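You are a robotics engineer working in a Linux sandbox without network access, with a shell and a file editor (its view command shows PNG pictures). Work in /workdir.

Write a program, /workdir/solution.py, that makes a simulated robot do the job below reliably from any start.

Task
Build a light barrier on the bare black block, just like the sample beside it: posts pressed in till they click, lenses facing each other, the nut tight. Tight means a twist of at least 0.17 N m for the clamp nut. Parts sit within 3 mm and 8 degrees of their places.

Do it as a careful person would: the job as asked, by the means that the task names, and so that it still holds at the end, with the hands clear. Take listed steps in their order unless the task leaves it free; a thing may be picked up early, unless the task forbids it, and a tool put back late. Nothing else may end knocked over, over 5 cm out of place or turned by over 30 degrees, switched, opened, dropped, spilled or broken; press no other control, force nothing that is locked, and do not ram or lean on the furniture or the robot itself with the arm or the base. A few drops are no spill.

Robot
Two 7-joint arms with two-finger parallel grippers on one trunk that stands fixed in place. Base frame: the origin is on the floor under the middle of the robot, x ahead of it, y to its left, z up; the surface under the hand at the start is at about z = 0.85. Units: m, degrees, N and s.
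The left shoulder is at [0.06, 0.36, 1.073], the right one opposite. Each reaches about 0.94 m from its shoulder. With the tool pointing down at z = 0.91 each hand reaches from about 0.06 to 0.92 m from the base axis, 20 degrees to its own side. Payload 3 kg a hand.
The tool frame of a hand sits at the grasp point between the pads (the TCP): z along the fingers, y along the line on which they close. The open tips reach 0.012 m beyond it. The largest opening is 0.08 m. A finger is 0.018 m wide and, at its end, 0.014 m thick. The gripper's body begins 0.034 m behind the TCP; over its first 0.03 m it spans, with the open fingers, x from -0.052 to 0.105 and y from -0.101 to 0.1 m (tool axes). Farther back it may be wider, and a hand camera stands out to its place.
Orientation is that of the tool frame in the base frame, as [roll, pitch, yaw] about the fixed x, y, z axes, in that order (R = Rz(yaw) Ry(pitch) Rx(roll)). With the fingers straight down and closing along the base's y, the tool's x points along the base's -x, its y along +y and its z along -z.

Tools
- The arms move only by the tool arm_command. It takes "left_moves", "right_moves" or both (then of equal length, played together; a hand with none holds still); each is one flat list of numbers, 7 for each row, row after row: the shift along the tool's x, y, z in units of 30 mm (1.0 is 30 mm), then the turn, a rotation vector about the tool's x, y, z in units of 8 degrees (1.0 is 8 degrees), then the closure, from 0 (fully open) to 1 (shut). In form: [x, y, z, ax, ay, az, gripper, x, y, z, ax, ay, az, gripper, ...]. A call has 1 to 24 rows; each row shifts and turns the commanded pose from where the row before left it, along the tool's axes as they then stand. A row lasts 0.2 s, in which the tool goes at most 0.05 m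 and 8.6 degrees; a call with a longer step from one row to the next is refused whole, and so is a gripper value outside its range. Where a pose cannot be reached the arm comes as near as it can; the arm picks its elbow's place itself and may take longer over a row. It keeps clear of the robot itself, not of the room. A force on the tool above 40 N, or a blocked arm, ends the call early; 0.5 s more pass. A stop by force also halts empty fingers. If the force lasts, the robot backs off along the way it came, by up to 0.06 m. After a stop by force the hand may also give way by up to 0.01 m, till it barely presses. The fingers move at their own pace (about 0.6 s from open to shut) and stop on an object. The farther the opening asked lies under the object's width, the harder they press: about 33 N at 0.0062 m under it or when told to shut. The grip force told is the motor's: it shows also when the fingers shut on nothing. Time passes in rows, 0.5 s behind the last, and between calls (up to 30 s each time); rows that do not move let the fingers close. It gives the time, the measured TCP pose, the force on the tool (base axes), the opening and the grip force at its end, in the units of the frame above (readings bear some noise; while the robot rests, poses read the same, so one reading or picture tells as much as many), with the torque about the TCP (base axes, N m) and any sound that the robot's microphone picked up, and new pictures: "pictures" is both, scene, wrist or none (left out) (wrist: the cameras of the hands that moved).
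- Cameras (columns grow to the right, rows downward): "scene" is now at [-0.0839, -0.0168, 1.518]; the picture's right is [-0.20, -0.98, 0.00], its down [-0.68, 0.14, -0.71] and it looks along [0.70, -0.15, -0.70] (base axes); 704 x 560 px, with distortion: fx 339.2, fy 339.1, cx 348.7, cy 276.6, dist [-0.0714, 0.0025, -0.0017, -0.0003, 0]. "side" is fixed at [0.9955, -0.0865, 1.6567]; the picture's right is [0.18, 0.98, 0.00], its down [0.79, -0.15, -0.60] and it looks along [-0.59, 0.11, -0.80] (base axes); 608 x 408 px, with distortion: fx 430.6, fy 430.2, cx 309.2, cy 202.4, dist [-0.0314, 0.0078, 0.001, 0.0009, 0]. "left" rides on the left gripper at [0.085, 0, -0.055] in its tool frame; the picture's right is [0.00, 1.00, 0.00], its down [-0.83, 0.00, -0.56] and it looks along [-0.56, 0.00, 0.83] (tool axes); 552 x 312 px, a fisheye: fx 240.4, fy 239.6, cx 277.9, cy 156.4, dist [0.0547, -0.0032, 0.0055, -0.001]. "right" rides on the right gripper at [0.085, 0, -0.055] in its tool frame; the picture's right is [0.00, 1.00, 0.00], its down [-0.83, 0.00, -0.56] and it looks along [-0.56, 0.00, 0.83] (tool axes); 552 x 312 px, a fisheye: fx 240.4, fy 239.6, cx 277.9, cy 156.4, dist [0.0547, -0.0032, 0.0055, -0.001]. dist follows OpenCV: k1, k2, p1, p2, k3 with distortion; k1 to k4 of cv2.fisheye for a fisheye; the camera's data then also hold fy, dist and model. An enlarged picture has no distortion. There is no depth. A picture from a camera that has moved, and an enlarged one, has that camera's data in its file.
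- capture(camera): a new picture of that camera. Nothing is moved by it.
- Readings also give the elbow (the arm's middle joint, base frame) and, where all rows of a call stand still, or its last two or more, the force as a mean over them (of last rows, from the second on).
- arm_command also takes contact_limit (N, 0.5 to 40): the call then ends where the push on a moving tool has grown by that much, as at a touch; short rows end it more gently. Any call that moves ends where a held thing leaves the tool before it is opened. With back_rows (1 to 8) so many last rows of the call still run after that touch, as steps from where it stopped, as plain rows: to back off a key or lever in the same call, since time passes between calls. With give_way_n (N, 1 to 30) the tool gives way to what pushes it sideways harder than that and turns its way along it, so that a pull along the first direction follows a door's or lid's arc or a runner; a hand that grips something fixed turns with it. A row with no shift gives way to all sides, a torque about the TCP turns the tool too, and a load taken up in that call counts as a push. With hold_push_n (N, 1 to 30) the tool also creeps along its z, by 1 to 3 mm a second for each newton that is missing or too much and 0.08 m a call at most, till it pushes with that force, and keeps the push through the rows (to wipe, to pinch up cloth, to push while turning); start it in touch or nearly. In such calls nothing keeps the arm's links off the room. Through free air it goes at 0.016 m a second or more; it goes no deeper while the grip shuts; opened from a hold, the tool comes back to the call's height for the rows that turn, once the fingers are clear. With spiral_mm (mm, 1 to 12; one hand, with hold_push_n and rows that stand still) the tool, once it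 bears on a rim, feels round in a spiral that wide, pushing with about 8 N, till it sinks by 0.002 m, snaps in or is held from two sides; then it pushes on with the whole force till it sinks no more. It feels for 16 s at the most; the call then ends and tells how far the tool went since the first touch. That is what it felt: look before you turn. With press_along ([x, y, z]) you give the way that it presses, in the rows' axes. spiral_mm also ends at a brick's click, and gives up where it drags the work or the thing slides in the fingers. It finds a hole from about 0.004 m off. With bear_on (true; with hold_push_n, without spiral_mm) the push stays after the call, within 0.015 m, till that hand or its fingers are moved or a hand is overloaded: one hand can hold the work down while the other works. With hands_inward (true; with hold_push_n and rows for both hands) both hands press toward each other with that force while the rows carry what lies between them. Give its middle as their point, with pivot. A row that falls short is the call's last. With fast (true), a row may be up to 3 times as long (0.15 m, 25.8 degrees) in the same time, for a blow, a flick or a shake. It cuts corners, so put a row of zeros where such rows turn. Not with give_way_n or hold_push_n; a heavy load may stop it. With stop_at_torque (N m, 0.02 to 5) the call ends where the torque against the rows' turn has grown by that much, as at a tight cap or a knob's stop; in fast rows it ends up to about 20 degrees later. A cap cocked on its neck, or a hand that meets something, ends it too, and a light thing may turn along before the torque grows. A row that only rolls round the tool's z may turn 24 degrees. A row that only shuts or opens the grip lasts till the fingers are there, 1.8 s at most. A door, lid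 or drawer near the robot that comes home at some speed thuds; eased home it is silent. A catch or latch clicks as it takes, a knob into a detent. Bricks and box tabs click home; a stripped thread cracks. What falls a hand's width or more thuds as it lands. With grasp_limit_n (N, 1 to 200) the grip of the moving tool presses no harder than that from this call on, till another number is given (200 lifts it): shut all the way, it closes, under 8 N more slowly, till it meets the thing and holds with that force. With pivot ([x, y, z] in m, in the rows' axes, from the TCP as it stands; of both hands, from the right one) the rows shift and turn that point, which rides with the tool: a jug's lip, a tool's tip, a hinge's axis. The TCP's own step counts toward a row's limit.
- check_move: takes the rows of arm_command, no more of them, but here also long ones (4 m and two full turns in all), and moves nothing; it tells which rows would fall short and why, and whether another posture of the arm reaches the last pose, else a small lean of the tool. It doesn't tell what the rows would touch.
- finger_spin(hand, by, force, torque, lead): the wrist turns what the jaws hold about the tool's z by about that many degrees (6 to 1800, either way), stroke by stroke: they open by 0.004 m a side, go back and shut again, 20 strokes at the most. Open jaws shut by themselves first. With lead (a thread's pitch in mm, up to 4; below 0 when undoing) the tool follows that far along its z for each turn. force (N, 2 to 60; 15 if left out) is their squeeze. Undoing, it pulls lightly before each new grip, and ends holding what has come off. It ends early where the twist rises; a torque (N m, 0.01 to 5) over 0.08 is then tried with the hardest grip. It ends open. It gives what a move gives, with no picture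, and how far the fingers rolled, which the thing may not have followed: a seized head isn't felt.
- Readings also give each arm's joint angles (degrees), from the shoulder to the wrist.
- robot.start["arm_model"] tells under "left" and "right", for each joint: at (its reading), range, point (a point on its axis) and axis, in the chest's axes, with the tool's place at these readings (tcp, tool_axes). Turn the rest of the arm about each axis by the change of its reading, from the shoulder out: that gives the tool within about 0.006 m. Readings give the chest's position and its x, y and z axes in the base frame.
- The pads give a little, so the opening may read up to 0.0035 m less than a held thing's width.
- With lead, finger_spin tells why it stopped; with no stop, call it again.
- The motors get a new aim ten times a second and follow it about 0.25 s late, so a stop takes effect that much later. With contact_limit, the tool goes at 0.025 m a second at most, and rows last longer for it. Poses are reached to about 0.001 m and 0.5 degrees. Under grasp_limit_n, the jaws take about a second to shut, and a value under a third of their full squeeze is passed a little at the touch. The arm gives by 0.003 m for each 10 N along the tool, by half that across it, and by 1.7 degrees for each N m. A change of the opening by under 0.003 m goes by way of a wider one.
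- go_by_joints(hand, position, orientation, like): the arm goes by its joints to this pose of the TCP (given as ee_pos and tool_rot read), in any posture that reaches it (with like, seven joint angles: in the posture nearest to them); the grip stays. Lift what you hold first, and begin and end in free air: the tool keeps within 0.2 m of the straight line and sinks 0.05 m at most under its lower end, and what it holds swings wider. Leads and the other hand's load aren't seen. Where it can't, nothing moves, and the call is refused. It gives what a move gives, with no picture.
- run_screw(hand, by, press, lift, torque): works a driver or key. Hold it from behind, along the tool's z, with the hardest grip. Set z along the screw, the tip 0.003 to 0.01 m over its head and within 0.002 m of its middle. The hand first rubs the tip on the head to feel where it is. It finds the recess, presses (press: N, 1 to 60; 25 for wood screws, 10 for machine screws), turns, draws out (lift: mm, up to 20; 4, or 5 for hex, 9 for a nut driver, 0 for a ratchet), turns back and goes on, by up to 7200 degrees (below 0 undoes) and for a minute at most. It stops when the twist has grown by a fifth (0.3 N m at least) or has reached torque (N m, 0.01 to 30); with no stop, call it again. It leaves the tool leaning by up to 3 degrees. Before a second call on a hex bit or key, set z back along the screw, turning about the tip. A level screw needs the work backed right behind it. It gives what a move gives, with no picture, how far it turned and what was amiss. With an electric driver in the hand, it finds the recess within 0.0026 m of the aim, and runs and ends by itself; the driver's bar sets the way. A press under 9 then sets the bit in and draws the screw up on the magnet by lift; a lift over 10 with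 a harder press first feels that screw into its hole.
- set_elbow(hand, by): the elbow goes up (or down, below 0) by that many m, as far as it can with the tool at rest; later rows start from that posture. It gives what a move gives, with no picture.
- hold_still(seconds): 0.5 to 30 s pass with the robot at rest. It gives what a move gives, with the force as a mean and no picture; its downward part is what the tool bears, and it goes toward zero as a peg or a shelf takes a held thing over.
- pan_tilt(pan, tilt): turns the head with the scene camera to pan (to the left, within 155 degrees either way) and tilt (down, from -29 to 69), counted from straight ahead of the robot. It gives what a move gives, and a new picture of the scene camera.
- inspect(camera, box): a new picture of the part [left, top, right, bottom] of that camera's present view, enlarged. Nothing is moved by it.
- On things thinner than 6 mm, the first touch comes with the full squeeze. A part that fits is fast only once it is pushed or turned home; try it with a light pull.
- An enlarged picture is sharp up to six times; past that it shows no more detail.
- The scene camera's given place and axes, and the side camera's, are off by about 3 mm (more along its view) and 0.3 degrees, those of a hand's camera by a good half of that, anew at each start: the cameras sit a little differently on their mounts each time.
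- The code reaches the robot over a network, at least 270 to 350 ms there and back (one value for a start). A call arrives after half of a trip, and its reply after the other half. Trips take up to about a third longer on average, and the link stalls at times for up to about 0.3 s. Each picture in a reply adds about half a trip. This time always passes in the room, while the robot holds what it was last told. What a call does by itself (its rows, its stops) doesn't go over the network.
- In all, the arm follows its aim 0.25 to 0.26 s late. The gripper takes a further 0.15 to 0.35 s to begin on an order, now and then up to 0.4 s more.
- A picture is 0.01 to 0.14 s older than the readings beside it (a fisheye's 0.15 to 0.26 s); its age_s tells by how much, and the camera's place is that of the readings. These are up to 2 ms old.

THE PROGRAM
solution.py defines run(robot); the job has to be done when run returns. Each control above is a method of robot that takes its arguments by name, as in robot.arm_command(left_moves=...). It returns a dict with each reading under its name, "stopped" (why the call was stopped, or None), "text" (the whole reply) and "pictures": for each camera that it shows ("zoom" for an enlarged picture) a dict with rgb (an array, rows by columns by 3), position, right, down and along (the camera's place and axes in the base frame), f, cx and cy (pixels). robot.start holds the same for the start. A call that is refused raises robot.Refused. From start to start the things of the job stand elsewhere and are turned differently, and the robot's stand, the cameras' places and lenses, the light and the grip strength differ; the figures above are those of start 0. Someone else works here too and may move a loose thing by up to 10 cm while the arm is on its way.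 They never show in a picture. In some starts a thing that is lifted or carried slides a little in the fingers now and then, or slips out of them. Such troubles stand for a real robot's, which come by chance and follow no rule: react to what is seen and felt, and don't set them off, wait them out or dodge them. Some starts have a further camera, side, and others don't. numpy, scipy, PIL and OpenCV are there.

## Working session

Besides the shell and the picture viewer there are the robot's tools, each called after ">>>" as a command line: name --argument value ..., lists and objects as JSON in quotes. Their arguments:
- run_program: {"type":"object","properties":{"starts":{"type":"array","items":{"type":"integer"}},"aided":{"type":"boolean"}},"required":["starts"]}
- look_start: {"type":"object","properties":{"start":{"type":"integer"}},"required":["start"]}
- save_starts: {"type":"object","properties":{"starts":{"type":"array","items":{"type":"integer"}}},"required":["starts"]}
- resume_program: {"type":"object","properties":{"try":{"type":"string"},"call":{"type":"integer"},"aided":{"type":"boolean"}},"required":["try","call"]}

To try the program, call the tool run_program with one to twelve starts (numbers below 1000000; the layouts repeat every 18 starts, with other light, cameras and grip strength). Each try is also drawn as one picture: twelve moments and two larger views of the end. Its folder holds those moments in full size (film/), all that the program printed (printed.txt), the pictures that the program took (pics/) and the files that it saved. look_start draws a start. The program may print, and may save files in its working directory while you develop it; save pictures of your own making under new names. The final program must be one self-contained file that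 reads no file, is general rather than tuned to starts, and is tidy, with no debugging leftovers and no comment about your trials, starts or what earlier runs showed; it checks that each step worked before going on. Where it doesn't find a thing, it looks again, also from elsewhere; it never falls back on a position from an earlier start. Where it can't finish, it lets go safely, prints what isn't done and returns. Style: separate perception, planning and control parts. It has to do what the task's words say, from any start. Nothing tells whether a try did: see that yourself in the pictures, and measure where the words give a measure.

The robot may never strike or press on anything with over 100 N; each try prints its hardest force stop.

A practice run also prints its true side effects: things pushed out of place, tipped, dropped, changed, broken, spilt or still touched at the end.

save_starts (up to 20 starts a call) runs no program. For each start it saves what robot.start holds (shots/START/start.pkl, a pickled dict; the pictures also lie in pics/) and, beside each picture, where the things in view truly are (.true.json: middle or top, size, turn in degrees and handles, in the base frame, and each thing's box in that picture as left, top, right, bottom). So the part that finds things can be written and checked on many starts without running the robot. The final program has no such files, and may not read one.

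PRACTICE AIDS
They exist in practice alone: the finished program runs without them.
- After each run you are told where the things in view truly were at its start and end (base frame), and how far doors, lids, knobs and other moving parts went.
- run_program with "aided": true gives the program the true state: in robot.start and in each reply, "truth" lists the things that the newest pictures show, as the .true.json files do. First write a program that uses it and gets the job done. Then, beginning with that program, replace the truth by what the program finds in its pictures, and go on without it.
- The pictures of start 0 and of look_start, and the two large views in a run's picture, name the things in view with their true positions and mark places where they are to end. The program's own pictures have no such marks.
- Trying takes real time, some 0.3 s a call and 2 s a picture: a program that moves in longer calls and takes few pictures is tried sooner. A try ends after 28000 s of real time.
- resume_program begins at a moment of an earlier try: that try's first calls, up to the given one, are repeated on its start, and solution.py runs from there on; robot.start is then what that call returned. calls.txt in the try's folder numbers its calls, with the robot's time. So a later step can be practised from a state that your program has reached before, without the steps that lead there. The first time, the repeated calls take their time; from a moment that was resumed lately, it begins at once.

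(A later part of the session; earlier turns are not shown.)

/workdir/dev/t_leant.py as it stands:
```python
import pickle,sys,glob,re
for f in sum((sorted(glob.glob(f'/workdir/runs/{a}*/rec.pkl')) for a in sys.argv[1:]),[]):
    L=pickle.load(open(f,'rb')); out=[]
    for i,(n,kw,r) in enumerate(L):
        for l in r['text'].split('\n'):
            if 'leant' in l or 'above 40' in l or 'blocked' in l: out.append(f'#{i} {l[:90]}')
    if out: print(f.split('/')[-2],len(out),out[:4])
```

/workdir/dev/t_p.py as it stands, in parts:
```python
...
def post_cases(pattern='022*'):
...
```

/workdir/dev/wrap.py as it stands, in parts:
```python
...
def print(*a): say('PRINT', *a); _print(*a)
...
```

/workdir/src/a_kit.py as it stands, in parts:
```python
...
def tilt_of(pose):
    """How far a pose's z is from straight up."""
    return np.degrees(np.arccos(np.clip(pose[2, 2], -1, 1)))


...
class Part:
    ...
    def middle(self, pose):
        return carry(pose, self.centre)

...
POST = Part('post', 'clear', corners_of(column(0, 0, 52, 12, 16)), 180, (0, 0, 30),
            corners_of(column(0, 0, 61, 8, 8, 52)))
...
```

```bash
cd /workdir && sed -n 300,570p src/e_job.py; cat dev/wrap.py
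```

```text
        world = self.world
        if part not in world.loose:
            fit = fit_holder(self.look(hand, carry(world.holder, (0, 0, 10)), 60), world.holder)
            if fit.share < 0.25 or fit.share > 0.6 and apart(fit.pose, world.holder) > 4:
                raise Trouble('the post holder is not where it was')
            if fit.share > 0.6:
                source, world.holder = fit.pose @ inv(world.holder) @ source, fit.pose
        elif part is not POST:
            fit = fit_part([hand.look(part.middle(source), 45)], part, source)
            if fit.share < 0.35 or apart(fit.pose, source) > 4:
                raise Trouble(f'the {part.name} is not where it was')
            source = world.loose[part] = fit.pose
        return source

    def examine_load(self, hand):
        """Notes it if a coloured part has slid or swung in the fingers."""
        part, held = hand.load
        if part is not POST:
            believed = hand.pose @ held
            picture = hand.look(part.middle(believed), 0.5 * norm(np.ptp(part.hull, axis=0)) + 12)
            fit = fit_held(picture, part, hand.pose, believed)
            if fit.share > 0.5 and (norm(part.middle(fit.pose) - part.middle(believed)) > 1.1
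                                    or twist(fit.pose, believed) > 2):
                hand.load = part, inv(hand.pose) @ fit.pose

    def height_above(self, hand, part, seat):
        """How far above a seat on the block a coloured part stands, or infinite if it does not show there."""
        pose = self.world.block @ seat
        picture = self.look(hand, part.middle(pose), 45, pose)
        fit = fit_part([picture], part, pose, SCREWING)
        return fit.values[2] if fit.share > 0.4 else np.inf


class Builder:
    """Takes the parts to the block, one after the other."""

    def __init__(self, robot):
        self.hands = {side: Hand(robot, side) for side in SHOULDERS}
        self.scout = Scout(robot, self.hands)
        self.world = self.scout.world
        self.tight = False

    def build(self):
        self.persist(self.scout.take_stock)
        self.persist(self.scout.examine_sample)
        self.persist(self.scout.examine_holder)
        for part, seat in self.world.design:
            self.persist(self.mount, part, seat)
            if part is NUT:
                self.persist(self.run_nut_down)
        self.persist(self.tighten_nut)

    def persist(self, step, *arguments):
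        for attempts_left in reversed(range(ATTEMPTS)):
            try:
                self.free_hands()
                return step(*arguments)
            except Trouble as trouble:
                if not attempts_left:
                    raise
                print(f'Trying again: {trouble}.')

    def free_hands(self):
        """Lays down what a hand still holds, and notes where a part has fallen."""
        for hand in self.hands.values():
            if hand.load:
                spot = plan_put_down(hand.side, hand.aim, hand.load, hand.width, self.world)
                self.set_down(hand, hand.load[0].resting(hand.pose @ hand.load[1]) if spot is None else spot)
            if hand.lost:
                part, pose = hand.lost
                self.world.loose[part], hand.lost = part.resting(pose), None
            if hand.opening == 0:
                hand.release()

    def finish(self):
        """Lets go of everything, takes the hands away and returns what is not done."""
        for step in (self.free_hands, self.free_hands, *[self.scout.clear_view] * 2):
            with contextlib.suppress(Trouble):
                step()
        missing = [part.name for part, seat in self.world.design
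                   if not any(seat is done for _, done in self.world.mounted)]
        return [f'the {name} is not in its place' for name in missing] + ['the nut is not tight'] * (not self.tight)

    # ---- Taking a part to its seat ----

    def mount(self, part, seat):
        world, scout = self.world, self.scout
        rest = raised(seat, THREAD_LENGTH * (part is NUT))
        for _ in range(6):
            sources = scout.sources_of(part)
            if part is not POST and sits_in(part, inv(world.block) @ sources[0], rest, 1.5):
                break
            transfer = plan_step(part, sources, world.block @ rest, world, scout.side_costs())
            hand = scout.call(transfer.side)
            self.pick(hand, part, transfer)
            if not transfer.final:
                self.lift(hand)
                self.set_down(hand, transfer.target)
                continue
            self.insert(hand, part, transfer)
            # A post has clicked. A head is looked at anew, from the sides that show its lens.
            if part is POST or part not in HEADS and abs(scout.height_above(hand, part, inv(world.block) @ transfer.target)) < 2.5:
                break
        else:
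            raise Trouble(f'the {part.name} cannot be held in a way that suits its seat')
        world.loose.pop(part, None)
        world.mounted.append((part, seat))

    def pick(self, hand, part, transfer):
        world, grasp, source = self.world, transfer.grasp, transfer.source
        tool, place = source @ grasp.in_part, transfer.target @ grasp.in_part
        world.mishaps.append(tool)      # till the part is in the fingers
        hand.opening = min(grasp.width + FINGER_ROOM, OPEN)
        tips = TABLE + headroom(tool, hand_boxes(hand.opening)[:4])
        hand.travel(backed_off(tool, carry(source, part.hull)[:, 2].max() + 15 - tips), world.obstacles())
        if not hand.can_reach([tool, raised(tool, 50), raised(place, 50), place]):
            self.scout.park()
            raise Trouble(f'the {hand.side} arm cannot take the {part.name} that way')
        source = self.scout.recheck(hand, part, source)
        if not hand.feel_to(backed_off(source @ grasp.in_part, 2)):
            raise Trouble(f'the fingers met something on their way to the {part.name}')
        source = self.scout.recheck(hand, part, source)
        hand.settle(source @ grasp.in_part, 0.5)
        hand.shut()
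        least = grasp.width if grasp.square else np.ptp(part.corners, axis=0).min()
        if not least - 3 < hand.width < grasp.width + 2:
            raise Trouble(f'the fingers did not close on the {part.name}')
        x, _, z = carry(inv(hand.pose), (source @ grasp.in_part)[:3, 3])
        hand.load = part, frame(x, 0, z) @ inv(grasp.in_part)
        world.take(part, source)
        world.mishaps.pop()

    def lift(self, hand):
        """Lifts the part in the hand clear. If it is caught, it stays where it is."""
        part, held = hand.load
        clear = raised(hand.aim, 25)
        if not (hand.feel_to(clear) or hand.feel_to(clear)):    # a first stop may only be a push that ends
            self.world.loose[part] = hand.pose @ held
            hand.release()
            raise Trouble(f'the {part.name} is caught')

    def set_down(self, hand, spot):
        part, held = hand.load
        hand.travel(raised(spot, 15) @ inv(held), self.world.obstacles())
        self.scout.examine_load(hand)
        if awkwardness(hand.side, spot @ inv(hand.load[1]), hand.width, self.world.obstacles(), 0) < np.inf:
            held = hand.load[1]
        hand.feel_to(raised(spot, -2) @ inv(held))
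        self.world.loose[part] = part.resting(spot)
        hand.release()
        hand.withdraw()

    def insert(self, hand, part, transfer):
        """Presses the part in the hand into its seat and lets go."""
        world = self.world
        seat, source = inv(world.block) @ transfer.target, inv(world.block) @ transfer.source
        engaged = sits_in(part, source, seat, ENTRY[part] - 1)
        hand.snapped = False
        for spiral in (2, 2, 4, 6):
            if not engaged:
                self.lift(hand)
                self.approach(hand, part, seat, transfer.target @ transfer.grasp.in_part)
            if self.press_home(hand, part, seat, spiral):
                break
            engaged = False
        else:
            self.lift(hand)
            raise Trouble(f'the {part.name} does not go into its seat')
        hand.release()
        if part is not POST:
            world.loose[part] = world.block @ seat
        hand.withdraw()

    def approach(self, hand, part, seat, planned):
        """Brings the part in the hand to just above the place where it begins to engage."""
        world = self.world

        def above(height):
            return raised(world.block @ seat, height) @ inv(hand.load[1])

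        hand.travel(above(ENTRY[part] + 18), world.obstacles())
        self.scout.examine_block(hand)
        self.scout.examine_load(hand)
        if ((apart(above(0), planned) > 6 or twist(above(0), planned) > 4)
                and awkwardness(hand.side, above(0), hand.width - 2, world.obstacles(), 0) == np.inf):
            raise Trouble(f'the {part.name} has to be taken hold of anew')
        if apart(hand.aim, above(ENTRY[part] + 18)) > 10:
            hand.travel(above(ENTRY[part] + 18), world.obstacles())
        height = ENTRY[part] + 2.5
        if not hand.feel_to(above(height)):
            height += hand.pose[2, 3] - above(height)[2, 3] + 2.5
        self.scout.examine_load(hand)
        hand.settle(above(height), 0.4)

    def press_home(self, hand, part, seat, spiral):
        """Presses the part in the hand down. Returns whether it is home; a post tells that by its click."""
        def height():
            return (inv(self.world.block @ seat) @ hand.pose @ hand.load[1])[2, 3]

        if not (part is POST and hand.snapped):
            hand.press(6, spiral)
        if part is POST:
            if not hand.snapped and height() < ENTRY[POST]:
                hand.press(20)
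            return hand.snapped
        self.scout.examine_load(hand)
        return abs(height()) < 2

    # ---- Turning the nut ----

    def reach_nut(self, stroke):
        """Brings open fingers round the nut. Returns the hand and the pose at which its strokes begin."""
        world = self.world
        side, start = plan_nut_grip(stroke, world, self.scout.side_costs())
        hand = self.scout.call(side)
        hand.opening = NUT_WIDTH + 10
        hand.travel(raised(start, 35), world.obstacles())
        before = world.block
        self.scout.examine_block(hand)
        start = frame(*((world.block - before) @ NUT_SEAT)[:3, 3]) @ start
        if apart(hand.aim, raised(start, 35)) > 5 or not hand.feel_to(start):
            raise Trouble('the fingers did not get round the nut')
        return hand, start

    @staticmethod
    def grip_nut(hand, start, force):
        """Turns back to the beginning of a stroke and takes hold of the nut."""
        turned = (heading_of(start) - heading_of(hand.aim) + 30) % 360 - 30
        if turned > 1:
            hand.roll(-turned, 24)
        hand.settle(start, 0.5)
        hand.shut(force)
        if abs(hand.width - NUT_WIDTH) > 3:
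            raise Trouble('the fingers did not close on the nut')

    def run_nut_down(self):
        """Spins the nut down its thread with a light grip, till it meets the strap."""
        hand, start = self.reach_nut(240)
        for stroke in range(14):
            self.grip_nut(hand, start, 8)
            met = hand.twist_against(0.08, 240, 20)
            hand.release(10)
            if (met or stroke > 8) and abs(self.scout.height_above(hand, NUT, NUT_SEAT)) < 1:
                hand.withdraw()
                return
        raise Trouble('the nut does not go down')

    def tighten_nut(self):
        """Turns the nut with the hardest grip, till two grips have met the torque."""
        hand, start = self.reach_nut(36)
        met = 0
        for torque in TORQUES:
            self.grip_nut(hand, start, 200)
            met += hand.twist_against(torque, 36, 1.5)
            hand.release(10)
            if met == 2:
                self.tight = True
                hand.withdraw()
                return
        raise Trouble('the nut does not get tight')


def run(robot):
    builder = Builder(robot)
    try:
        builder.build()
    except (Trouble, robot.Refused) as trouble:
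        print(f'Giving up: {trouble}.')
    undone = builder.finish()
    print(f'Not done: {"; ".join(undone)}.' if undone else 'The light barrier is built.')


# ---------------- dev only ----------------
import pickle, time, traceback
np.set_printoptions(precision=1, suppress=True, linewidth=200)
LOG, TEXT, REPLAY = [], [], False
TNAME = {AMPLIFIER: 'fibre amplifier', STRAP: 'clamp strap', NUT: 'clamp nut', SENDER: 'sender head', RECEIVER: 'receiver head', POST: 'acrylic post'}
class Rec:
    def __init__(s, robot):
        s._r = robot; s.start = robot.start; s.Refused = robot.Refused; s.truth = []; s.t = 0
        s._keep('start', {}, robot.start)
    def _keep(s, name, kw, r):
        s.t = r.get('t', s.t)
        if r.get('pictures'): s.truth = r.get('truth') or []
        if REPLAY: return
        c = dict(r); c['pictures'] = {}
        for k, v in (r.get('pictures') or {}).items():
            v = dict(v); v['sum'] = int(v.pop('rgb').sum()); c['pictures'][k] = v
        LOG.append((name, kw, c))
    def __getattr__(s, name):
        f = getattr(s._r, name)
        def g(**kw):
            r = f(**kw); s._keep(name, kw, r); s.n += 1
            extra = [l[:110] for l in r['text'].split('\n') if 'heard' in l]
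            if name != 'inspect' and (r.get('stopped') or extra):
                o = {k: v for k, v in kw.items() if 'moves' not in k and k != 'press_along'}
                say('   ', o, (r.get('stopped') or '')[:150], extra)
            return r
        return g
    n = 0
R = None
def say(*a): TEXT.append(f'{R.t:6.1f} #{R.n} ' + ' '.join(map(str, a)))
def terr(name, pose, mid, per=360):
    c = carry(pose, mid); ts = [t for t in R.truth if t['name'] == name and 'centre' in t]
    if not ts: return '?'
    t = min(ts, key=lambda t: norm(np.array(t['centre']) * 1e3 - c))
    return f"{c - np.array(t['centre']) * 1e3} {wrap(yaw_of(pose) - t.get('yaw', 0), per):.1f}" + (f" tilt {t['tilt']}" if t.get('tilt') else '')
def perr(part, pose):
    return terr(TNAME[part], pose, part.box.mean(0), 15 if part is NUT else 180 if part is POST else 360)
def hook(owner, name, after):
    get = (lambda: owner[name]) if isinstance(owner, dict) else (lambda: getattr(owner, name))
    try: f = get()
    except (KeyError, AttributeError): return
    def g(*a, **k):
        try: r = f(*a, **k)
        except Trouble as e:
            if not getattr(e, 'said', 0): say('TROUBLE', name, e); e.said = 1
            raise
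        m = after(r, *a, **k)
        if m: say(name, m)
        return r
    owner.__setitem__(name, g) if isinstance(owner, dict) else setattr(owner, name, g)
G = globals()
def berr(w): return terr('barrier block', w.block, [0, 0, 34])
def lean_of(T): return np.degrees(np.arcsin(np.clip(T[:3, 2] @ frame(yaw=heading_of(T))[:3, 0], -1, 1)))
QUIET = [0]
def quiet(owner, name):
    f = owner[name] if isinstance(owner, dict) else getattr(owner, name)
    def g(*a, **k):
        QUIET[0] += 1
        try: return f(*a, **k)
        finally: QUIET[0] -= 1
    owner.__setitem__(name, g) if isinstance(owner, dict) else setattr(owner, name, g)
for n in ('locate_part', 'locate_block', 'read_sample'): quiet(G, n)
quiet(Scout, 'note_neighbours')
hook(G, 'fit_camera_mount', lambda r, *a, **k: f'{np.round(r.values[:6] * [1, 1, 1, 10, 10, 10], 1)} {r.share:.2f}')
for n in ('fit_block', 'locate_block'):
    hook(G, n, lambda r, *a, **k: not QUIET[0] and f"{r.values} {r.share:.2f} n{r.matched} err {terr('barrier block', r.pose, [0, 0, 34])}")
hook(G, 'fit_holder', lambda r, *a, **k: f"{r.share:.2f} n{r.matched} err {terr('post holder', r.pose, [0, 0, 10], 180)}")
hook(G, 'fit_part', lambda r, p, part, *a, **k: not QUIET[0] and f'{part.colour} {r.values} {r.share:.2f} err {perr(part, r.pose)}')
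hook(G, 'fit_held', lambda r, p, part, *a, **k: f'{part.colour} {r.values} {r.share:.2f} err {perr(part, r.pose)}')
hook(G, 'locate_part', lambda r, s, part: f'{part.colour} n{len(s)} {r.share:.2f} tilt {tilt_of(r.pose):.0f}')
hook(G, 'locate_post', lambda r, p, near, reach, *a: f'near {near} reach {reach} score {r[1]:.0f} tilt {tilt_of(r[0]):.0f} err {perr(POST, r[0])}')
hook(G, 'plan_step', lambda r, part, src, seat, *a, **k: r and f'{part.name} {r.side} cost {r.cost:.1f} lean {r.grasp.lean:.0f} tilt {180 - tilt_of(r.target @ r.grasp.in_part):.0f} at {r.grasp.in_part[:3, 3]} {"" if r.final else "RELAY"}')
hook(Scout, 'survey', lambda r, s, *a: ' '.join(f'{p.colour}{P[:2, 3]}' for p, P in s.world.loose.items()))
hook(Scout, 'take_stock', lambda r, s: f'shift {s.scene.shift} bare {len(s.world.bare_table)} block {berr(s.world)} {s.calibrated}')
hook(Scout, 'examine_sample', lambda r, s: terr('sample barrier', s.world.sample, [0, 0, 50]) + str([p.colour for p, _ in s.world.design]))
hook(Scout, 'examine_part', lambda r, s, part: f'{part.colour} face {face_of(r)} tilt {tilt_of(r):.0f} err {perr(part, r)}')
hook(Scout, 'examine_post', lambda r, s: f'face {face_of(r)} tilt {tilt_of(r):.0f} err {perr(POST, r)}')
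hook(Scout, 'height_above', lambda r, s, h, part, seat: f'{part.colour} {r:.1f} err {perr(part, s.world.block @ seat)}')
hook(Scout, 'examine_load', lambda r, s, h, *a, **k: h.load and f'w{h.width:.1f} true-off {perr(h.load[0], h.pose @ h.load[1])}')
for n in ('examine_holder', 'examine_block', 'calibrate', 'view', 'recheck'): hook(Scout, n, lambda *a, **k: None)
for n in ('pick', 'insert', 'set_down', 'tighten_nut', 'run_nut_down', 'mount'): hook(Builder, n, lambda *a, **k: 'done')
hook(Hand, 'can_reach', lambda r, *a, **k: not r and 'NO')
hook(Hand, 'press', lambda r, h, *a, **k: f'{a} snap {h.snapped} z {(h.pose @ h.load[1])[2, 3] - TABLE if h.load else 0:.1f}')
hook(Hand, 'settle', lambda r, h, g, *a, **k: (apart(g, h.pose) > 1 or twist(g, h.pose) > 0.8) and f'left {h.pose[:3, 3] - g[:3, 3]} {twist(g, h.pose):.1f}')
hook(Hand, 'twist_against', lambda r, h, t, a, st: f'{t} -> {r:d} wind {wind_of(h.side, h.pose):.0f} w{h.width:.1f} nut {[(t["centre"][2], t["yaw"]) for t in R.truth if t["name"] == "clamp nut"]}')
SIMDROPS = {}
_travel = Hand.travel
def sim_travel(h, goal, obstacles):
    part = h.load and h.load[0]
    if part and SIMDROPS.get(part, 0) > 0 and apart(h.aim, goal) > 60:
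        SIMDROPS[part] -= 1
        corners = plan_route(h.side, h.aim, goal, obstacles, max(h.width, h.opening), h.load)
        poses = through(h.side, corners, 25, 8)[1:-1]
        n = int(SIMRNG.uniform(0.15, 0.95) * len(poses)) + 1
        h.follow(poses[:n])
        lost = (part, h.pose @ h.load[1]); h.load = None; h.opening = min(h.width + 14, OPEN)
        h.follow(poses[n:n + 2] or [h.aim]); h.lost = lost
        say('SIMDROP', part.name, lost[1][:3, 3])
        raise Trouble(f'the {part.name} slipped out of the fingers')
    return _travel(h, goal, obstacles)
Hand.travel = sim_travel
SIMRNG = None
def sim_plan(robot):
    global SIMRNG
    SIMRNG = np.random.default_rng(int(robot.start['pictures']['scene']['rgb'].sum()) % 100000)
    SIMDROPS.update(SIMWANTED)
SIMWANTED = {}
_run = run
_print = print
def print(*a): say('PRINT', *a); _print(*a)
def run(robot):
    global R
    sim_plan(robot); R = Rec(robot)
    try: _run(R)
    except Exception:
        say(traceback.format_exc()); _print(traceback.format_exc()[-600:])
    _print('t', R.t, 'calls', R.n)
    if not REPLAY:
        pickle.dump(LOG, open('rec.pkl', 'wb')); open('log.txt', 'w').write('\n'.join(TEXT) + '\n')
```

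```bash
cd /workdir; ls dev; cat dev/off.py dev/t_p.py; ls dev/dump | wc -l
```

```text
base.py
base2.py
cam0.pkl
data.py
dump
ev.py
ex1.py
ex2.py
ex3.py
ex4.py
ex5.py
ex6.py
ex7.py
ex8.py
meas.py
meas2.py
meas3.py
meas4.py
mont.py
off.py
rec.py
replay.py
sub.py
t2.py
t3.py
t4.py
t5.py
t6.py
t_cal.py
t_dbg.py
t_fell.py
t_leant.py
t_loc.py
t_loc2.py
t_map.py
t_nut.py
t_nut2.py
t_nut3.py
t_nut4.py
t_nut5.py
t_over.py
t_p.py
t_plan.py
t_post.py
t_post2.py
t_post3.py
t_q.py
t_see.py
t_slips.py
t_smp.py
t_tq.py
tri.py
wrap.py
import sys,time,glob,re,pickle; sys.path.insert(0,'/workdir/dev')
from rec import load,fill
exec(''.join(open(f'/workdir/src/{n}.py').read() for n in __import__('os').environ.get('SRC','a_kit b_see c_plan d_control e_job').split()))
np.set_printoptions(precision=2,suppress=True,linewidth=200)
TNAME = {AMPLIFIER: 'fibre amplifier', STRAP: 'clamp strap', NUT: 'clamp nut', SENDER: 'sender head', RECEIVER: 'receiver head', POST: 'acrylic post'}
def tool_at(L,i,side):
    while f'{side}_ee_pos' not in L[i][2]: i-=1
    r=L[i][2]; return frame(*1000*np.array(r[f'{side}_ee_pos']),*r[f'{side}_tool_rot'][::-1]), 1000*r[f'{side}_grip_width']
def shift_of(L,side):
    return (tool_at(L,0,side)[0]@CAMERA_MOUNT-Camera.given_pose(L[0][2]['pictures'][side]))[:3,3]
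def pic(L,i,corr=np.eye(4),white=None):
    side=L[i][1]['camera']; d=fill(L[i][2])['pictures']['zoom']
    sh=shift_of(L,side) if side in SHOULDERS else np.zeros(3)
    return Picture(d,frame(*sh)@Camera.given_pose(d)@corr,table_colour(d['rgb']) if white is None else white)
def truth(L,i,name):
    return [t for t in L[i][2].get('truth') or [] if t['name']==name and 'centre' in t]
def tpose(t): return frame(t['centre'][0]*1e3,t['centre'][1]*1e3,850,t['yaw'])
if 'SHOULDERS' not in globals(): SHOULDERS={'left':0,'right':0}; CAMERA_MOUNT=frame(85, 0, -55, yaw=90, roll=-34.235)
PNAME={p.name:p for p in TNAME}
def dumps(pattern,kind):
    for f in sorted(glob.glob(f'/workdir/dev/dump/{pattern}.pkl')):
        for d in pickle.load(open(f,'rb')):
            if d['kind']==kind:
                w=d['world']; d['run']=f.split('/')[-1][:-4]
                d['world']=World(w['block'],w['sample'],w['holder'],[(PNAME[p],s) for p,s in w['design']],[(PNAME[p],s) for p,s in w['mounted']],{PNAME[p]:s for p,s in w['loose'].items()},w['stocked'],w['clutter'],w['bare_table'])
                yield d
from off import *
_L={}
def post_cases(pattern='022*'):
    for d in dumps(pattern,'post'):
        L=_L.setdefault(d['run'],None) or load(d['run']); _L[d['run']]=L
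        P=[]
        for i,c,h in zip(d['idx'],d['cams'],d['hidden']):
            data=fill(copy.deepcopy(L[i][2]))['pictures']['zoom']; p=Picture(data,c,d['white']); p.hidden=np.unpackbits(h)[:p.shape[0]*p.shape[1]].reshape(p.shape); p.raw=data['rgb']; P.append(p)
        ts=[np.array(t['centre'])*1e3 for i in d['idx'] for t in truth(L,i,'acrylic post')]
        d['P']=P; d['ts']=ts; d['err']=min([norm(t-carry(d['pose'],POST.box.mean(0))) for t in ts]+[999])
        yield d
def overlay(p,pose,size=400,r=None):
    im=p.raw[...,::-1].copy(); im[p.hidden>0]=im[p.hidden>0]//2+np.uint8([60,0,0])
    for e in np.concatenate([edges_of(column(0,0,52,12,16)),edges_of(column(0,0,61,8,8,52))]):
        a,b=p.project(carry(pose,e)).astype(int); cv2.line(im,tuple(a),tuple(b),(255,0,255),1)
    return cv2.resize(im,(size,size),interpolation=cv2.INTER_AREA)
if __name__=='__main__':
    ims=[]
    for d in post_cases():
        if d['reach']<50 or d['err']>5: print(d['run'][4:],d['call'],d['reach'],'%.0f'%d['score'],'err %.0f'%d['err'],'tilt %.0f'%tilt_of(d['pose']),POST.middle(d['pose']).round(),end=' | ')
        if d['reach']<50 and d['err']>5: ims+=[overlay(p,d['pose'],260) for p in d['P']]
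    ims=ims[:36]
    while len(ims)%6: ims.append(ims[0]*0)
    cv2.imwrite('/workdir/pics/a.png',np.vstack([np.hstack(ims[i:i+6]) for i in range(0,len(ims),6)]))
8
```

View /workdir/start0/pics/000_scene.png

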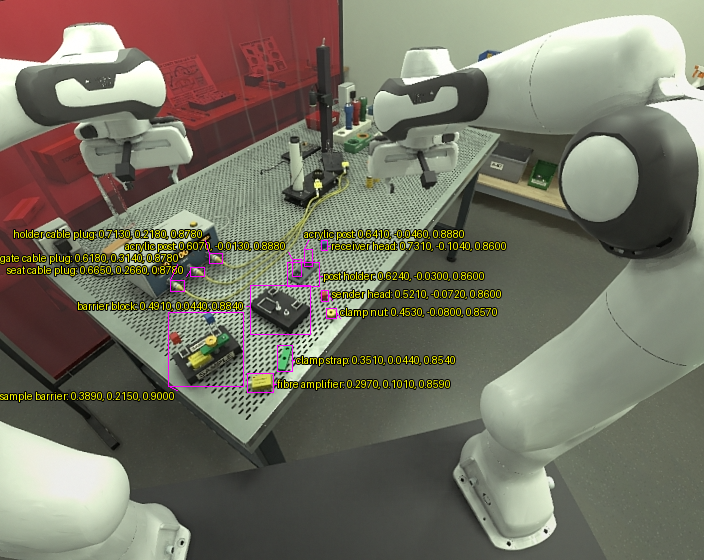

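```bash
cd /workdir/dev && cat rec.py replay.py | head -90; cat > t_p2.py <<'E'
from t_p import *
for d in post_cases():
    print(d['run'][4:],d['call'],d['reach'],'%.0f'%d['score'],'err %.0f'%d['err'],'tilt %.0f'%tilt_of(d['pose']),POST.middle(d['pose']).round(), 'near',d['near'].round()) if d['err']<6 else None
E
timeout 500 python3 t_p2.py
```

```text
import sys,pickle,glob,json,cv2,numpy as np
def load(run):
    """list of (name, kwargs, reply) with pictures filled in; index = call number"""
    L=pickle.load(open(f'/workdir/runs/{run}/rec.pkl','rb')); files=sorted(glob.glob(f'/workdir/runs/{run}/pics/*.png'))
    for name,kw,r in L:
        for k,v in r['pictures'].items():
            f=next(f for f in files if f.endswith(f'_{k}.png')); files.remove(f); v['file']=f
    return L
def fill(r):
    for v in r['pictures'].values():
        if 'rgb' not in v: v['rgb']=cv2.imread(v['file'])[...,::-1].copy()
    return r
if __name__=='__main__':
    L=load(sys.argv[1])
    if sys.argv[2]=='pic':
        from mont import mont
        mont([next(iter(L[int(i)][2]['pictures'].values()))['file'] for i in sys.argv[4:]],'/workdir/pics/a.png',int(sys.argv[3]),1600)
    else:
        for i in range(int(sys.argv[2]),min(int(sys.argv[3])+1,len(L))):
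            n,kw,r=L[i]; s=next((k[:-6] for k in kw if k.endswith('_moves')),None)
            if s: print(i,len(kw[s+'_moves'])//7,{k:v for k,v in kw.items() if 'moves' not in k},r['t'],r[s+'_ee_pos'],r[s+'_tool_rot'],r[s+'_ft_force'],r[s+'_grip_width'],r[s+'_joint angles'],[l[:260] for l in r['text'].split('\n') if not l.startswith(('t:','left_','right_','chest','head pan'))])
            else: print(i,n,kw)
"""replay.py RUN_startS [upto]: runs the run's own solution.py on its record; dumps worlds and post views to dump/RUN.pkl"""
import sys,pickle,os,copy,numpy as np
from rec import load,fill
run=sys.argv[1]; upto=int(sys.argv[2]) if len(sys.argv)>2 else 10**6
L=load(run); G={'__name__':'sol'}
import types; m=types.ModuleType('sol'); sys.modules['sol']=m; G=m.__dict__
exec(open(f'/workdir/runs/{run}/solution.py').read(),G); G['REPLAY']=True
class End(BaseException): pass
class Fake:
    class Refused(Exception): pass
    def __init__(s): s.start=fill(L[0][2]); s.i=0
    def __getattr__(s,name):
        def g(**kw):
            s.i+=1
            if s.i>=len(L) or s.i>upto: raise End
            if L[s.i][0]!=name: print('diverged at',s.i); raise End
            return fill(copy.deepcopy(L[s.i][2]))
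        return g
F=Fake(); D=[]
def wd(w): return dict(block=w.block,sample=w.sample,holder=w.holder,design=[(p.name,s) for p,s in w.design],mounted=[(p.name,s) for p,s in w.mounted],loose={p.name:s for p,s in w.loose.items()},stocked=list(w.stocked),clutter=w.clutter,bare_table=w.bare_table)
S=[None]
_i=G['Scout'].__init__
def init(s,*a): _i(s,*a); S[0]=s
G['Scout'].__init__=init
_lp=G['locate_post']
def lp(pictures,near,reach,*a,**k):
    r=_lp(pictures,near,reach,*a,**k)
    idx=[i for i in range(F.i+1) if L[i][0]=='inspect'][-len(pictures):]
    D.append(dict(kind='post',call=F.i,idx=idx,near=near,reach=reach,pose=r[0],score=r[1],world=wd(S[0].world),cams=[p.camera for p in pictures],
        hidden=[np.packbits(p.hidden>0) for p in pictures],white=np.median(S[0].hands[L[idx[-1]][1]['camera']].camera.whites,0))); return r
G['locate_post']=lp
_ps=G['plan_step']
def ps(part,sources,seat,world,sc):
    D.append(dict(kind='plan',call=F.i,part=part.name,sources=sources,seat=seat,world=wd(world),side_costs=sc)); return _ps(part,sources,seat,world,sc)
G['plan_step']=ps
try: G['run'](F)
except End: pass
os.makedirs('dump',exist_ok=True); pickle.dump(D,open(f'dump/{run}.pkl','wb')); print(run,len(D),'to',F.i)
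start0 207 110 101 err 1 tilt 89 [561.  10. 855.] near [553.  39. 870.]
start0 213 20 335 err 1 tilt 90 [561.  11. 856.] near [561.  10. 855.]
start0 234 110 310 err 1 tilt 90 [ 557. -108.  855.] near [ 556. -108.  870.]
start0 241 20 452 err 1 tilt 90 [ 557. -108.  856.] near [ 557. -108.  855.]
start0 306 110 282 err 1 tilt 91 [538. -40. 856.] near [532. -40. 870.]
start0 313 20 471 err 0 tilt 90 [538. -40. 856.] near [538. -40. 856.]
start0 330 110 252 err 0 tilt 90 [ 594. -108.  856.] near [ 592. -108.  870.]
start0 337 20 507 err 1 tilt 90 [ 594. -109.  856.] near [ 594. -108.  856.]
start0 386 110 318 err 1 tilt 89 [ 556. -108.  856.] near [ 556. -108.  870.]
start0 393 20 573 err 1 tilt 90 [ 557. -108.  856.] near [ 556. -108.  856.]
start0 453 110 224 err 1 tilt 91 [365.  34. 856.] near [364.  36. 870.]
start0 460 20 369 err 0 tilt 90 [365.  34. 856.] near [365.  34. 856.]
start1 218 110 160 err 1 tilt 1 [618.  77. 875.] near [651.  60. 870.]
start1 225 20 252 err 0 tilt 0 [618.  77. 876.] near [618.  77. 875.]
start11 209 110 197 err 2 tilt 99 [534.  94. 888.] near [559.  52. 870.]
start11 216 20 373 err 1 tilt 100 [534.  93. 889.] near [534.  94. 888.]
start11 222 110 192 err 2 tilt 93 [533.  93. 887.] near [534.  93. 870.]
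start11 229 20 386 err 1 tilt 101 [533.  93. 889.] near [533.  93. 887.]
start12 217 20 200 err 1 tilt 119 [582. 208. 873.] near [604. 197. 903.]
start12 235 110 261 err 2 tilt 92 [388.  85. 859.] near [388.  86. 870.]
start12 242 20 497 err 1 tilt 90 [389.  84. 858.] near [388.  85. 859.]
start12 305 110 232 err 1 tilt 90 [474. 109. 858.] near [472. 110. 870.]
start12 312 20 421 err 0 tilt 90 [475. 109. 858.] near [474. 109. 858.]
start13 240 20 381 err 0 tilt 90 [458. 150. 858.] near [454. 163. 857.]
start13 247 110 161 err 3 tilt 92 [458. 150. 861.] near [458. 150. 870.]
start13 254 20 293 err 0 tilt 90 [458. 150. 858.] near [458. 150. 861.]
start5 194 110 74 err 1 tilt 2 [528. 195. 907.] near [528. 195. 870.]
start5 200 110 65 err 1 tilt 1 [527. 195. 906.] near [528. 195. 870.]
start7 210 110 142 err 2 tilt 5 [692. 147. 904.] near [695. 147. 870.]
start7 217 20 171 err 0 tilt 0 [693. 146. 906.] near [692. 147. 904.]
```

```bash
cd /workdir/dev && cat > t_p3.py <<'E'
from t_p import *
want={('start0',207),('start1',218),('start5',194),('start11',209),('start13',247),('start12',217)}
ims=[]
for d in post_cases():
    if (d['run'][4:],d['call']) in want: ims+=[cv2.resize(p.raw[...,::-1],(330,330),interpolation=cv2.INTER_AREA) for p in d['P']]
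cv2.imwrite('/workdir/pics/a.png',np.vstack([np.hstack(ims[i:i+6]) for i in range(0,len(ims),6)]))
E
timeout 500 python3 t_p3.py; python3 ev.py 022 | grep -i -E "SIMDROP.*post|slip.*post|post slipped" | cut -c1-200 | head -30
```

```text
(no output)
```

View /workdir/pics/a.png

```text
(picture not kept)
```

```bash
cd /workdir; awk '{split($2,a,"#"); if (a[2]>=195 && a[2]<=500) print}' runs/022_start0/log.txt | grep -v -E "fit_block|fit_holder|locate_post" | cut -c1-210 | head -70
```

```text
 377.7 #197 pick done
 385.2 #200     {}  ['heard: thud']
 385.2 #200 SIMDROP post [552.7  38.8 930.6]
 385.2 #200 TROUBLE insert the post slipped out of the fingers
 385.2 #200 PRINT Trying again: the post slipped out of the fingers.
 418.5 #213 examine_post face 3 tilt 90 err [0.6 0.2 0. ] -62.7 tilt 90
 418.5 #213 plan_step post left cost 16.7 lean 0 tilt 0 at [-11.   0.  26.] RELAY
 451.8 #222 pick done
 458.9 #224 examine_load w15.5 true-off [-56.7 -94.9 -17.4] 18.6
 460.8 #225     {'contact_limit': 8} stopped in row 4 (left hand): the force on the tool changed by as much as was asked; the commanded pose now lies on the row's line, as far along as th []
 464.1 #227 set_down done
 501.1 #241 examine_post face 3 tilt 90 err [0.4 0.6 0. ] 0.2 tilt 90
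 501.1 #241 plan_step post left cost 10.5 lean 22 tilt 68 at [-11.5   0.   34. ] 
 519.0 #249 pick done
 525.9 #252 examine_load w15.2 true-off [ 0.5 -0.1 -0.5] -0.4
 528.2 #253 examine_load w15.2 true-off [ -0.6   0.4 -16.4] -0.4
 536.6 #259     {'hold_push_n': 6, 'spiral_mm': 2} stopped in row 5 (left hand): it sank and bears again, or is held from two sides; the commanded pose is now the measured one ['heard: snap']
 536.6 #259 press (6, 2) snap True z 27.7
 539.4 #261 insert done
 539.4 #261 mount done
 547.4 #264 plan_step post right cost 2.7 lean 0 tilt 0 at [ 0.  0. 34.] 
 566.9 #273 pick done
 572.5 #275     {} stopped in row 14 (right hand): the held thing left the tool; the commanded pose is now the measured one []
 572.5 #275 TROUBLE insert the post slipped out of the fingers
 572.5 #275 PRINT Trying again: the post slipped out of the fingers.
 606.1 #289 examine_post face 4 tilt 89 err [-1.7  1.5  8.9] -10.3 tilt 90
 606.1 #289 plan_step post right cost 15.0 lean 0 tilt 0 at [11.  0. 26.] RELAY
 632.6 #297 settle left [ 0.4  1.  -0.1] 0.3
 634.1 #298 TROUBLE pick the fingers did not close on the post
 634.1 #298 PRINT Trying again: the fingers did not close on the post.
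 671.3 #313 examine_post face 3 tilt 90 err [0. 0. 0.] 0.2 tilt 90
 671.3 #313 plan_step post right cost 15.1 lean 0 tilt 0 at [-7.5 -0.  26. ] RELAY
 696.2 #318 pick done
 701.3 #320 examine_load w15.4 true-off [ 60.1 -65.5  15.6] 29.0 tilt 90
 703.3 #321     {'contact_limit': 8} stopped in row 4 (right hand): the force on the tool changed by as much as was asked; the commanded pose now lies on the row's line, as far along as t []
 706.2 #323 set_down done
 742.6 #337 examine_post face 3 tilt 90 err [0.1 0.2 0. ] 0.8 tilt 90
 742.6 #337 plan_step post right cost 10.3 lean -43 tilt 47 at [-11.9   0.   38. ] 
 757.1 #342 pick done
 765.2 #344 examine_load w15.0 true-off [-58.6 -56.1  26.6] -0.8
 767.0 #345 examine_load w15.0 true-off [-58.6 -56.1  12. ] -0.6
 783.9 #349 press (6, 2) snap False z 38.1
 787.8 #351 examine_load w15.0 true-off [-58.4 -55.1  26. ] -0.6
 789.4 #352 examine_load w15.0 true-off [-58.7 -55.9  14.5] -0.6
 795.6 #357 settle left [-0.7 -0.7  0.2] 0.5
 808.4 #358 press (6, 2) snap False z 37.1
 812.2 #360 examine_load w15.0 true-off [-58.3 -55.4  26.3] -0.7
 814.0 #361 examine_load w15.0 true-off [-57.9 -54.1  16.2] -0.7
 830.7 #365 press (6, 4) snap False z 39.1
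 833.9 #367 examine_load w15.0 true-off [-58.1 -57.2  25.1] -0.6
 835.6 #368 examine_load w15.0 true-off [-57.6 -56.5  15.3] -0.6
 854.4 #374 press (6, 6) snap False z 37.4
 857.2 #375 TROUBLE insert the post does not go into its seat
 857.2 #375 PRINT Trying again: the post does not go into its seat.
 863.1 #376 examine_load w15.0 true-off [-37.2   4.3  15.6] 59.1 tilt 90
 868.1 #379 set_down done
 905.4 #393 examine_post face 3 tilt 90 err [0.1 0.5 0. ] 0.2 tilt 90
 905.4 #393 plan_step post right cost 10.3 lean -43 tilt 47 at [-11.9   0.   38. ] 
 923.9 #401 pick done
 930.8 #403 examine_load w15.3 true-off [-59.2 -56.   26.4] -0.6
 932.7 #404 examine_load w15.3 true-off [-58.  -55.3  12.9] -0.6
 938.5 #409 settle left [0.6 1.  1.5] 0.4
 951.3 #410 press (6, 2) snap False z 41.0
 954.5 #412 examine_load w15.3 true-off [-58.9 -56.2  25.1] -0.7
 956.1 #413 examine_load w15.3 true-off [-58.4 -55.7  14.8] -0.6
 976.6 #419 press (6, 2) snap False z 39.7
 980.5 #421 examine_load w15.3 true-off [-58.6 -55.6  26.4] -0.7
 982.3 #422 examine_load w15.3 true-off [-58.3 -54.7  13. ] -0.6
1000.6 #428 press (6, 4) snap False z 35.3
1001.7 #429 press (20,) snap False z 35.1
```

```bash
cd /workdir && awk '{split($2,a,"#"); if (a[2]>=195 && a[2]<=345) print}' runs/022_start12/log.txt | grep -v -E "fit_block|fit_holder|locate_post" | cut -c1-200 | head -40; python3 dev/t_leant.py 022 2>&1 | cut -c1-200 | head -20
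```

```text
 357.4 #200 settle left [-0.3 -0.7 -1.1] 0.4
 358.8 #201 pick done
 365.4 #204 SIMDROP post [557.9 153.2 932.7]
 365.4 #204 TROUBLE insert the post slipped out of the fingers
 365.4 #204 PRINT Trying again: the post slipped out of the fingers.
 400.2 #217 examine_post face 2 tilt 119 err [-0.8 -0.7  0.3] 0.6 tilt 119
 400.2 #217 plan_step post left cost 12.2 lean 0 tilt 0 at [-0. -6. 30.] RELAY
 438.7 #223 pick done
 445.1 #225 examine_load w11.3 true-off [-193.2 -125.2    0.4] -25.9 tilt 119
 446.9 #226     {'contact_limit': 8} stopped in row 4 (left hand): the force on the tool changed by as much as was asked; the commanded pose now lies on the row's line, as far along as th []
 449.7 #228 set_down done
 485.4 #242 examine_post face 2 tilt 90 err [-0.6  0.4  0. ] 0.4 tilt 90
 485.4 #242 plan_step post left cost 9.4 lean 22 tilt 68 at [ -0. -10.  30.] 
 505.0 #248 pick done
 518.3 #252 examine_load w11.6 true-off [-0.3  0.3  0.2] -0.2 tilt 1
 520.4 #253 examine_load w11.6 true-off [ -0.5   0.5 -15.1] -0.2 tilt 1
 529.6 #259     {'hold_push_n': 6, 'spiral_mm': 2} stopped in row 5 (left hand): the arm was blocked (hand on something outside); the commanded pose is now the measured one []
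 529.6 #259 press (6, 2) snap False z 33.6
 531.3 #260     {'hold_push_n': 20} stopped in row 5 (left hand): the arm was blocked (hand on something outside); the commanded pose is now the measured one []
 531.3 #260 press (20,) snap False z 32.5
 534.3 #263 examine_load w11.2 true-off [-0.1  0.3  0. ] -0.1
 536.4 #264 examine_load w11.2 true-off [ -0.2   0.5 -15.1] -0.2
 541.4 #269 settle left [-0.8 -0.5 -0.7] 0.4
 545.2 #270     {'hold_push_n': 6, 'spiral_mm': 2} stopped in row 5 (left hand): the arm was blocked (hand on something outside); the commanded pose is now the measured one []
 545.2 #270 press (6, 2) snap False z 32.4
 546.9 #271     {'hold_push_n': 20} stopped in row 5 (left hand): the arm was blocked (hand on something outside); the commanded pose is now the measured one []
 546.9 #271 press (20,) snap False z 31.5
 550.0 #274 examine_load w11.3 true-off [-0.5 -0.6  0. ] 0.5 tilt 1
 552.1 #275 examine_load w11.1 true-off [ -0.2  -0.5 -14.9] 0.5 tilt 1
 557.0 #280 settle left [0.5 0.9 0. ] 0.2
 558.8 #281     {'hold_push_n': 6, 'spiral_mm': 4} stopped in row 5 (left hand): the arm was blocked; the commanded pose is now the measured one []
 558.8 #281 press (6, 4) snap False z 34.5
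 560.5 #282     {'hold_push_n': 20} stopped in row 5 (left hand): the arm was blocked (hand on something outside); the commanded pose is now the measured one []
 560.5 #282 press (20,) snap False z 33.7
 563.5 #285 examine_load w11.1 true-off [-0.4 -0.4  0. ] 0.4 tilt 1
 565.6 #286 examine_load w11.1 true-off [  0.1  -1.4 -16.1] 0.3 tilt 1
 574.4 #292     {'hold_push_n': 6, 'spiral_mm': 6} stopped in row 5 (left hand): the arm was blocked (hand on something outside); the commanded pose is now the measured one []
 574.4 #292 press (6, 6) snap False z 34.0
 576.2 #293     {'hold_push_n': 20} stopped in row 5 (left hand): the arm was blocked (hand on something outside); the commanded pose is now the measured one []
 576.2 #293 press (20,) snap False z 33.5
022_start12 175 ['#259 the left wrist leant on something, up to 41 N', '#259 stopped in row 5 (left hand): the arm was blocked (hand on something outside); the command', '#260 the left wrist leant on 
```

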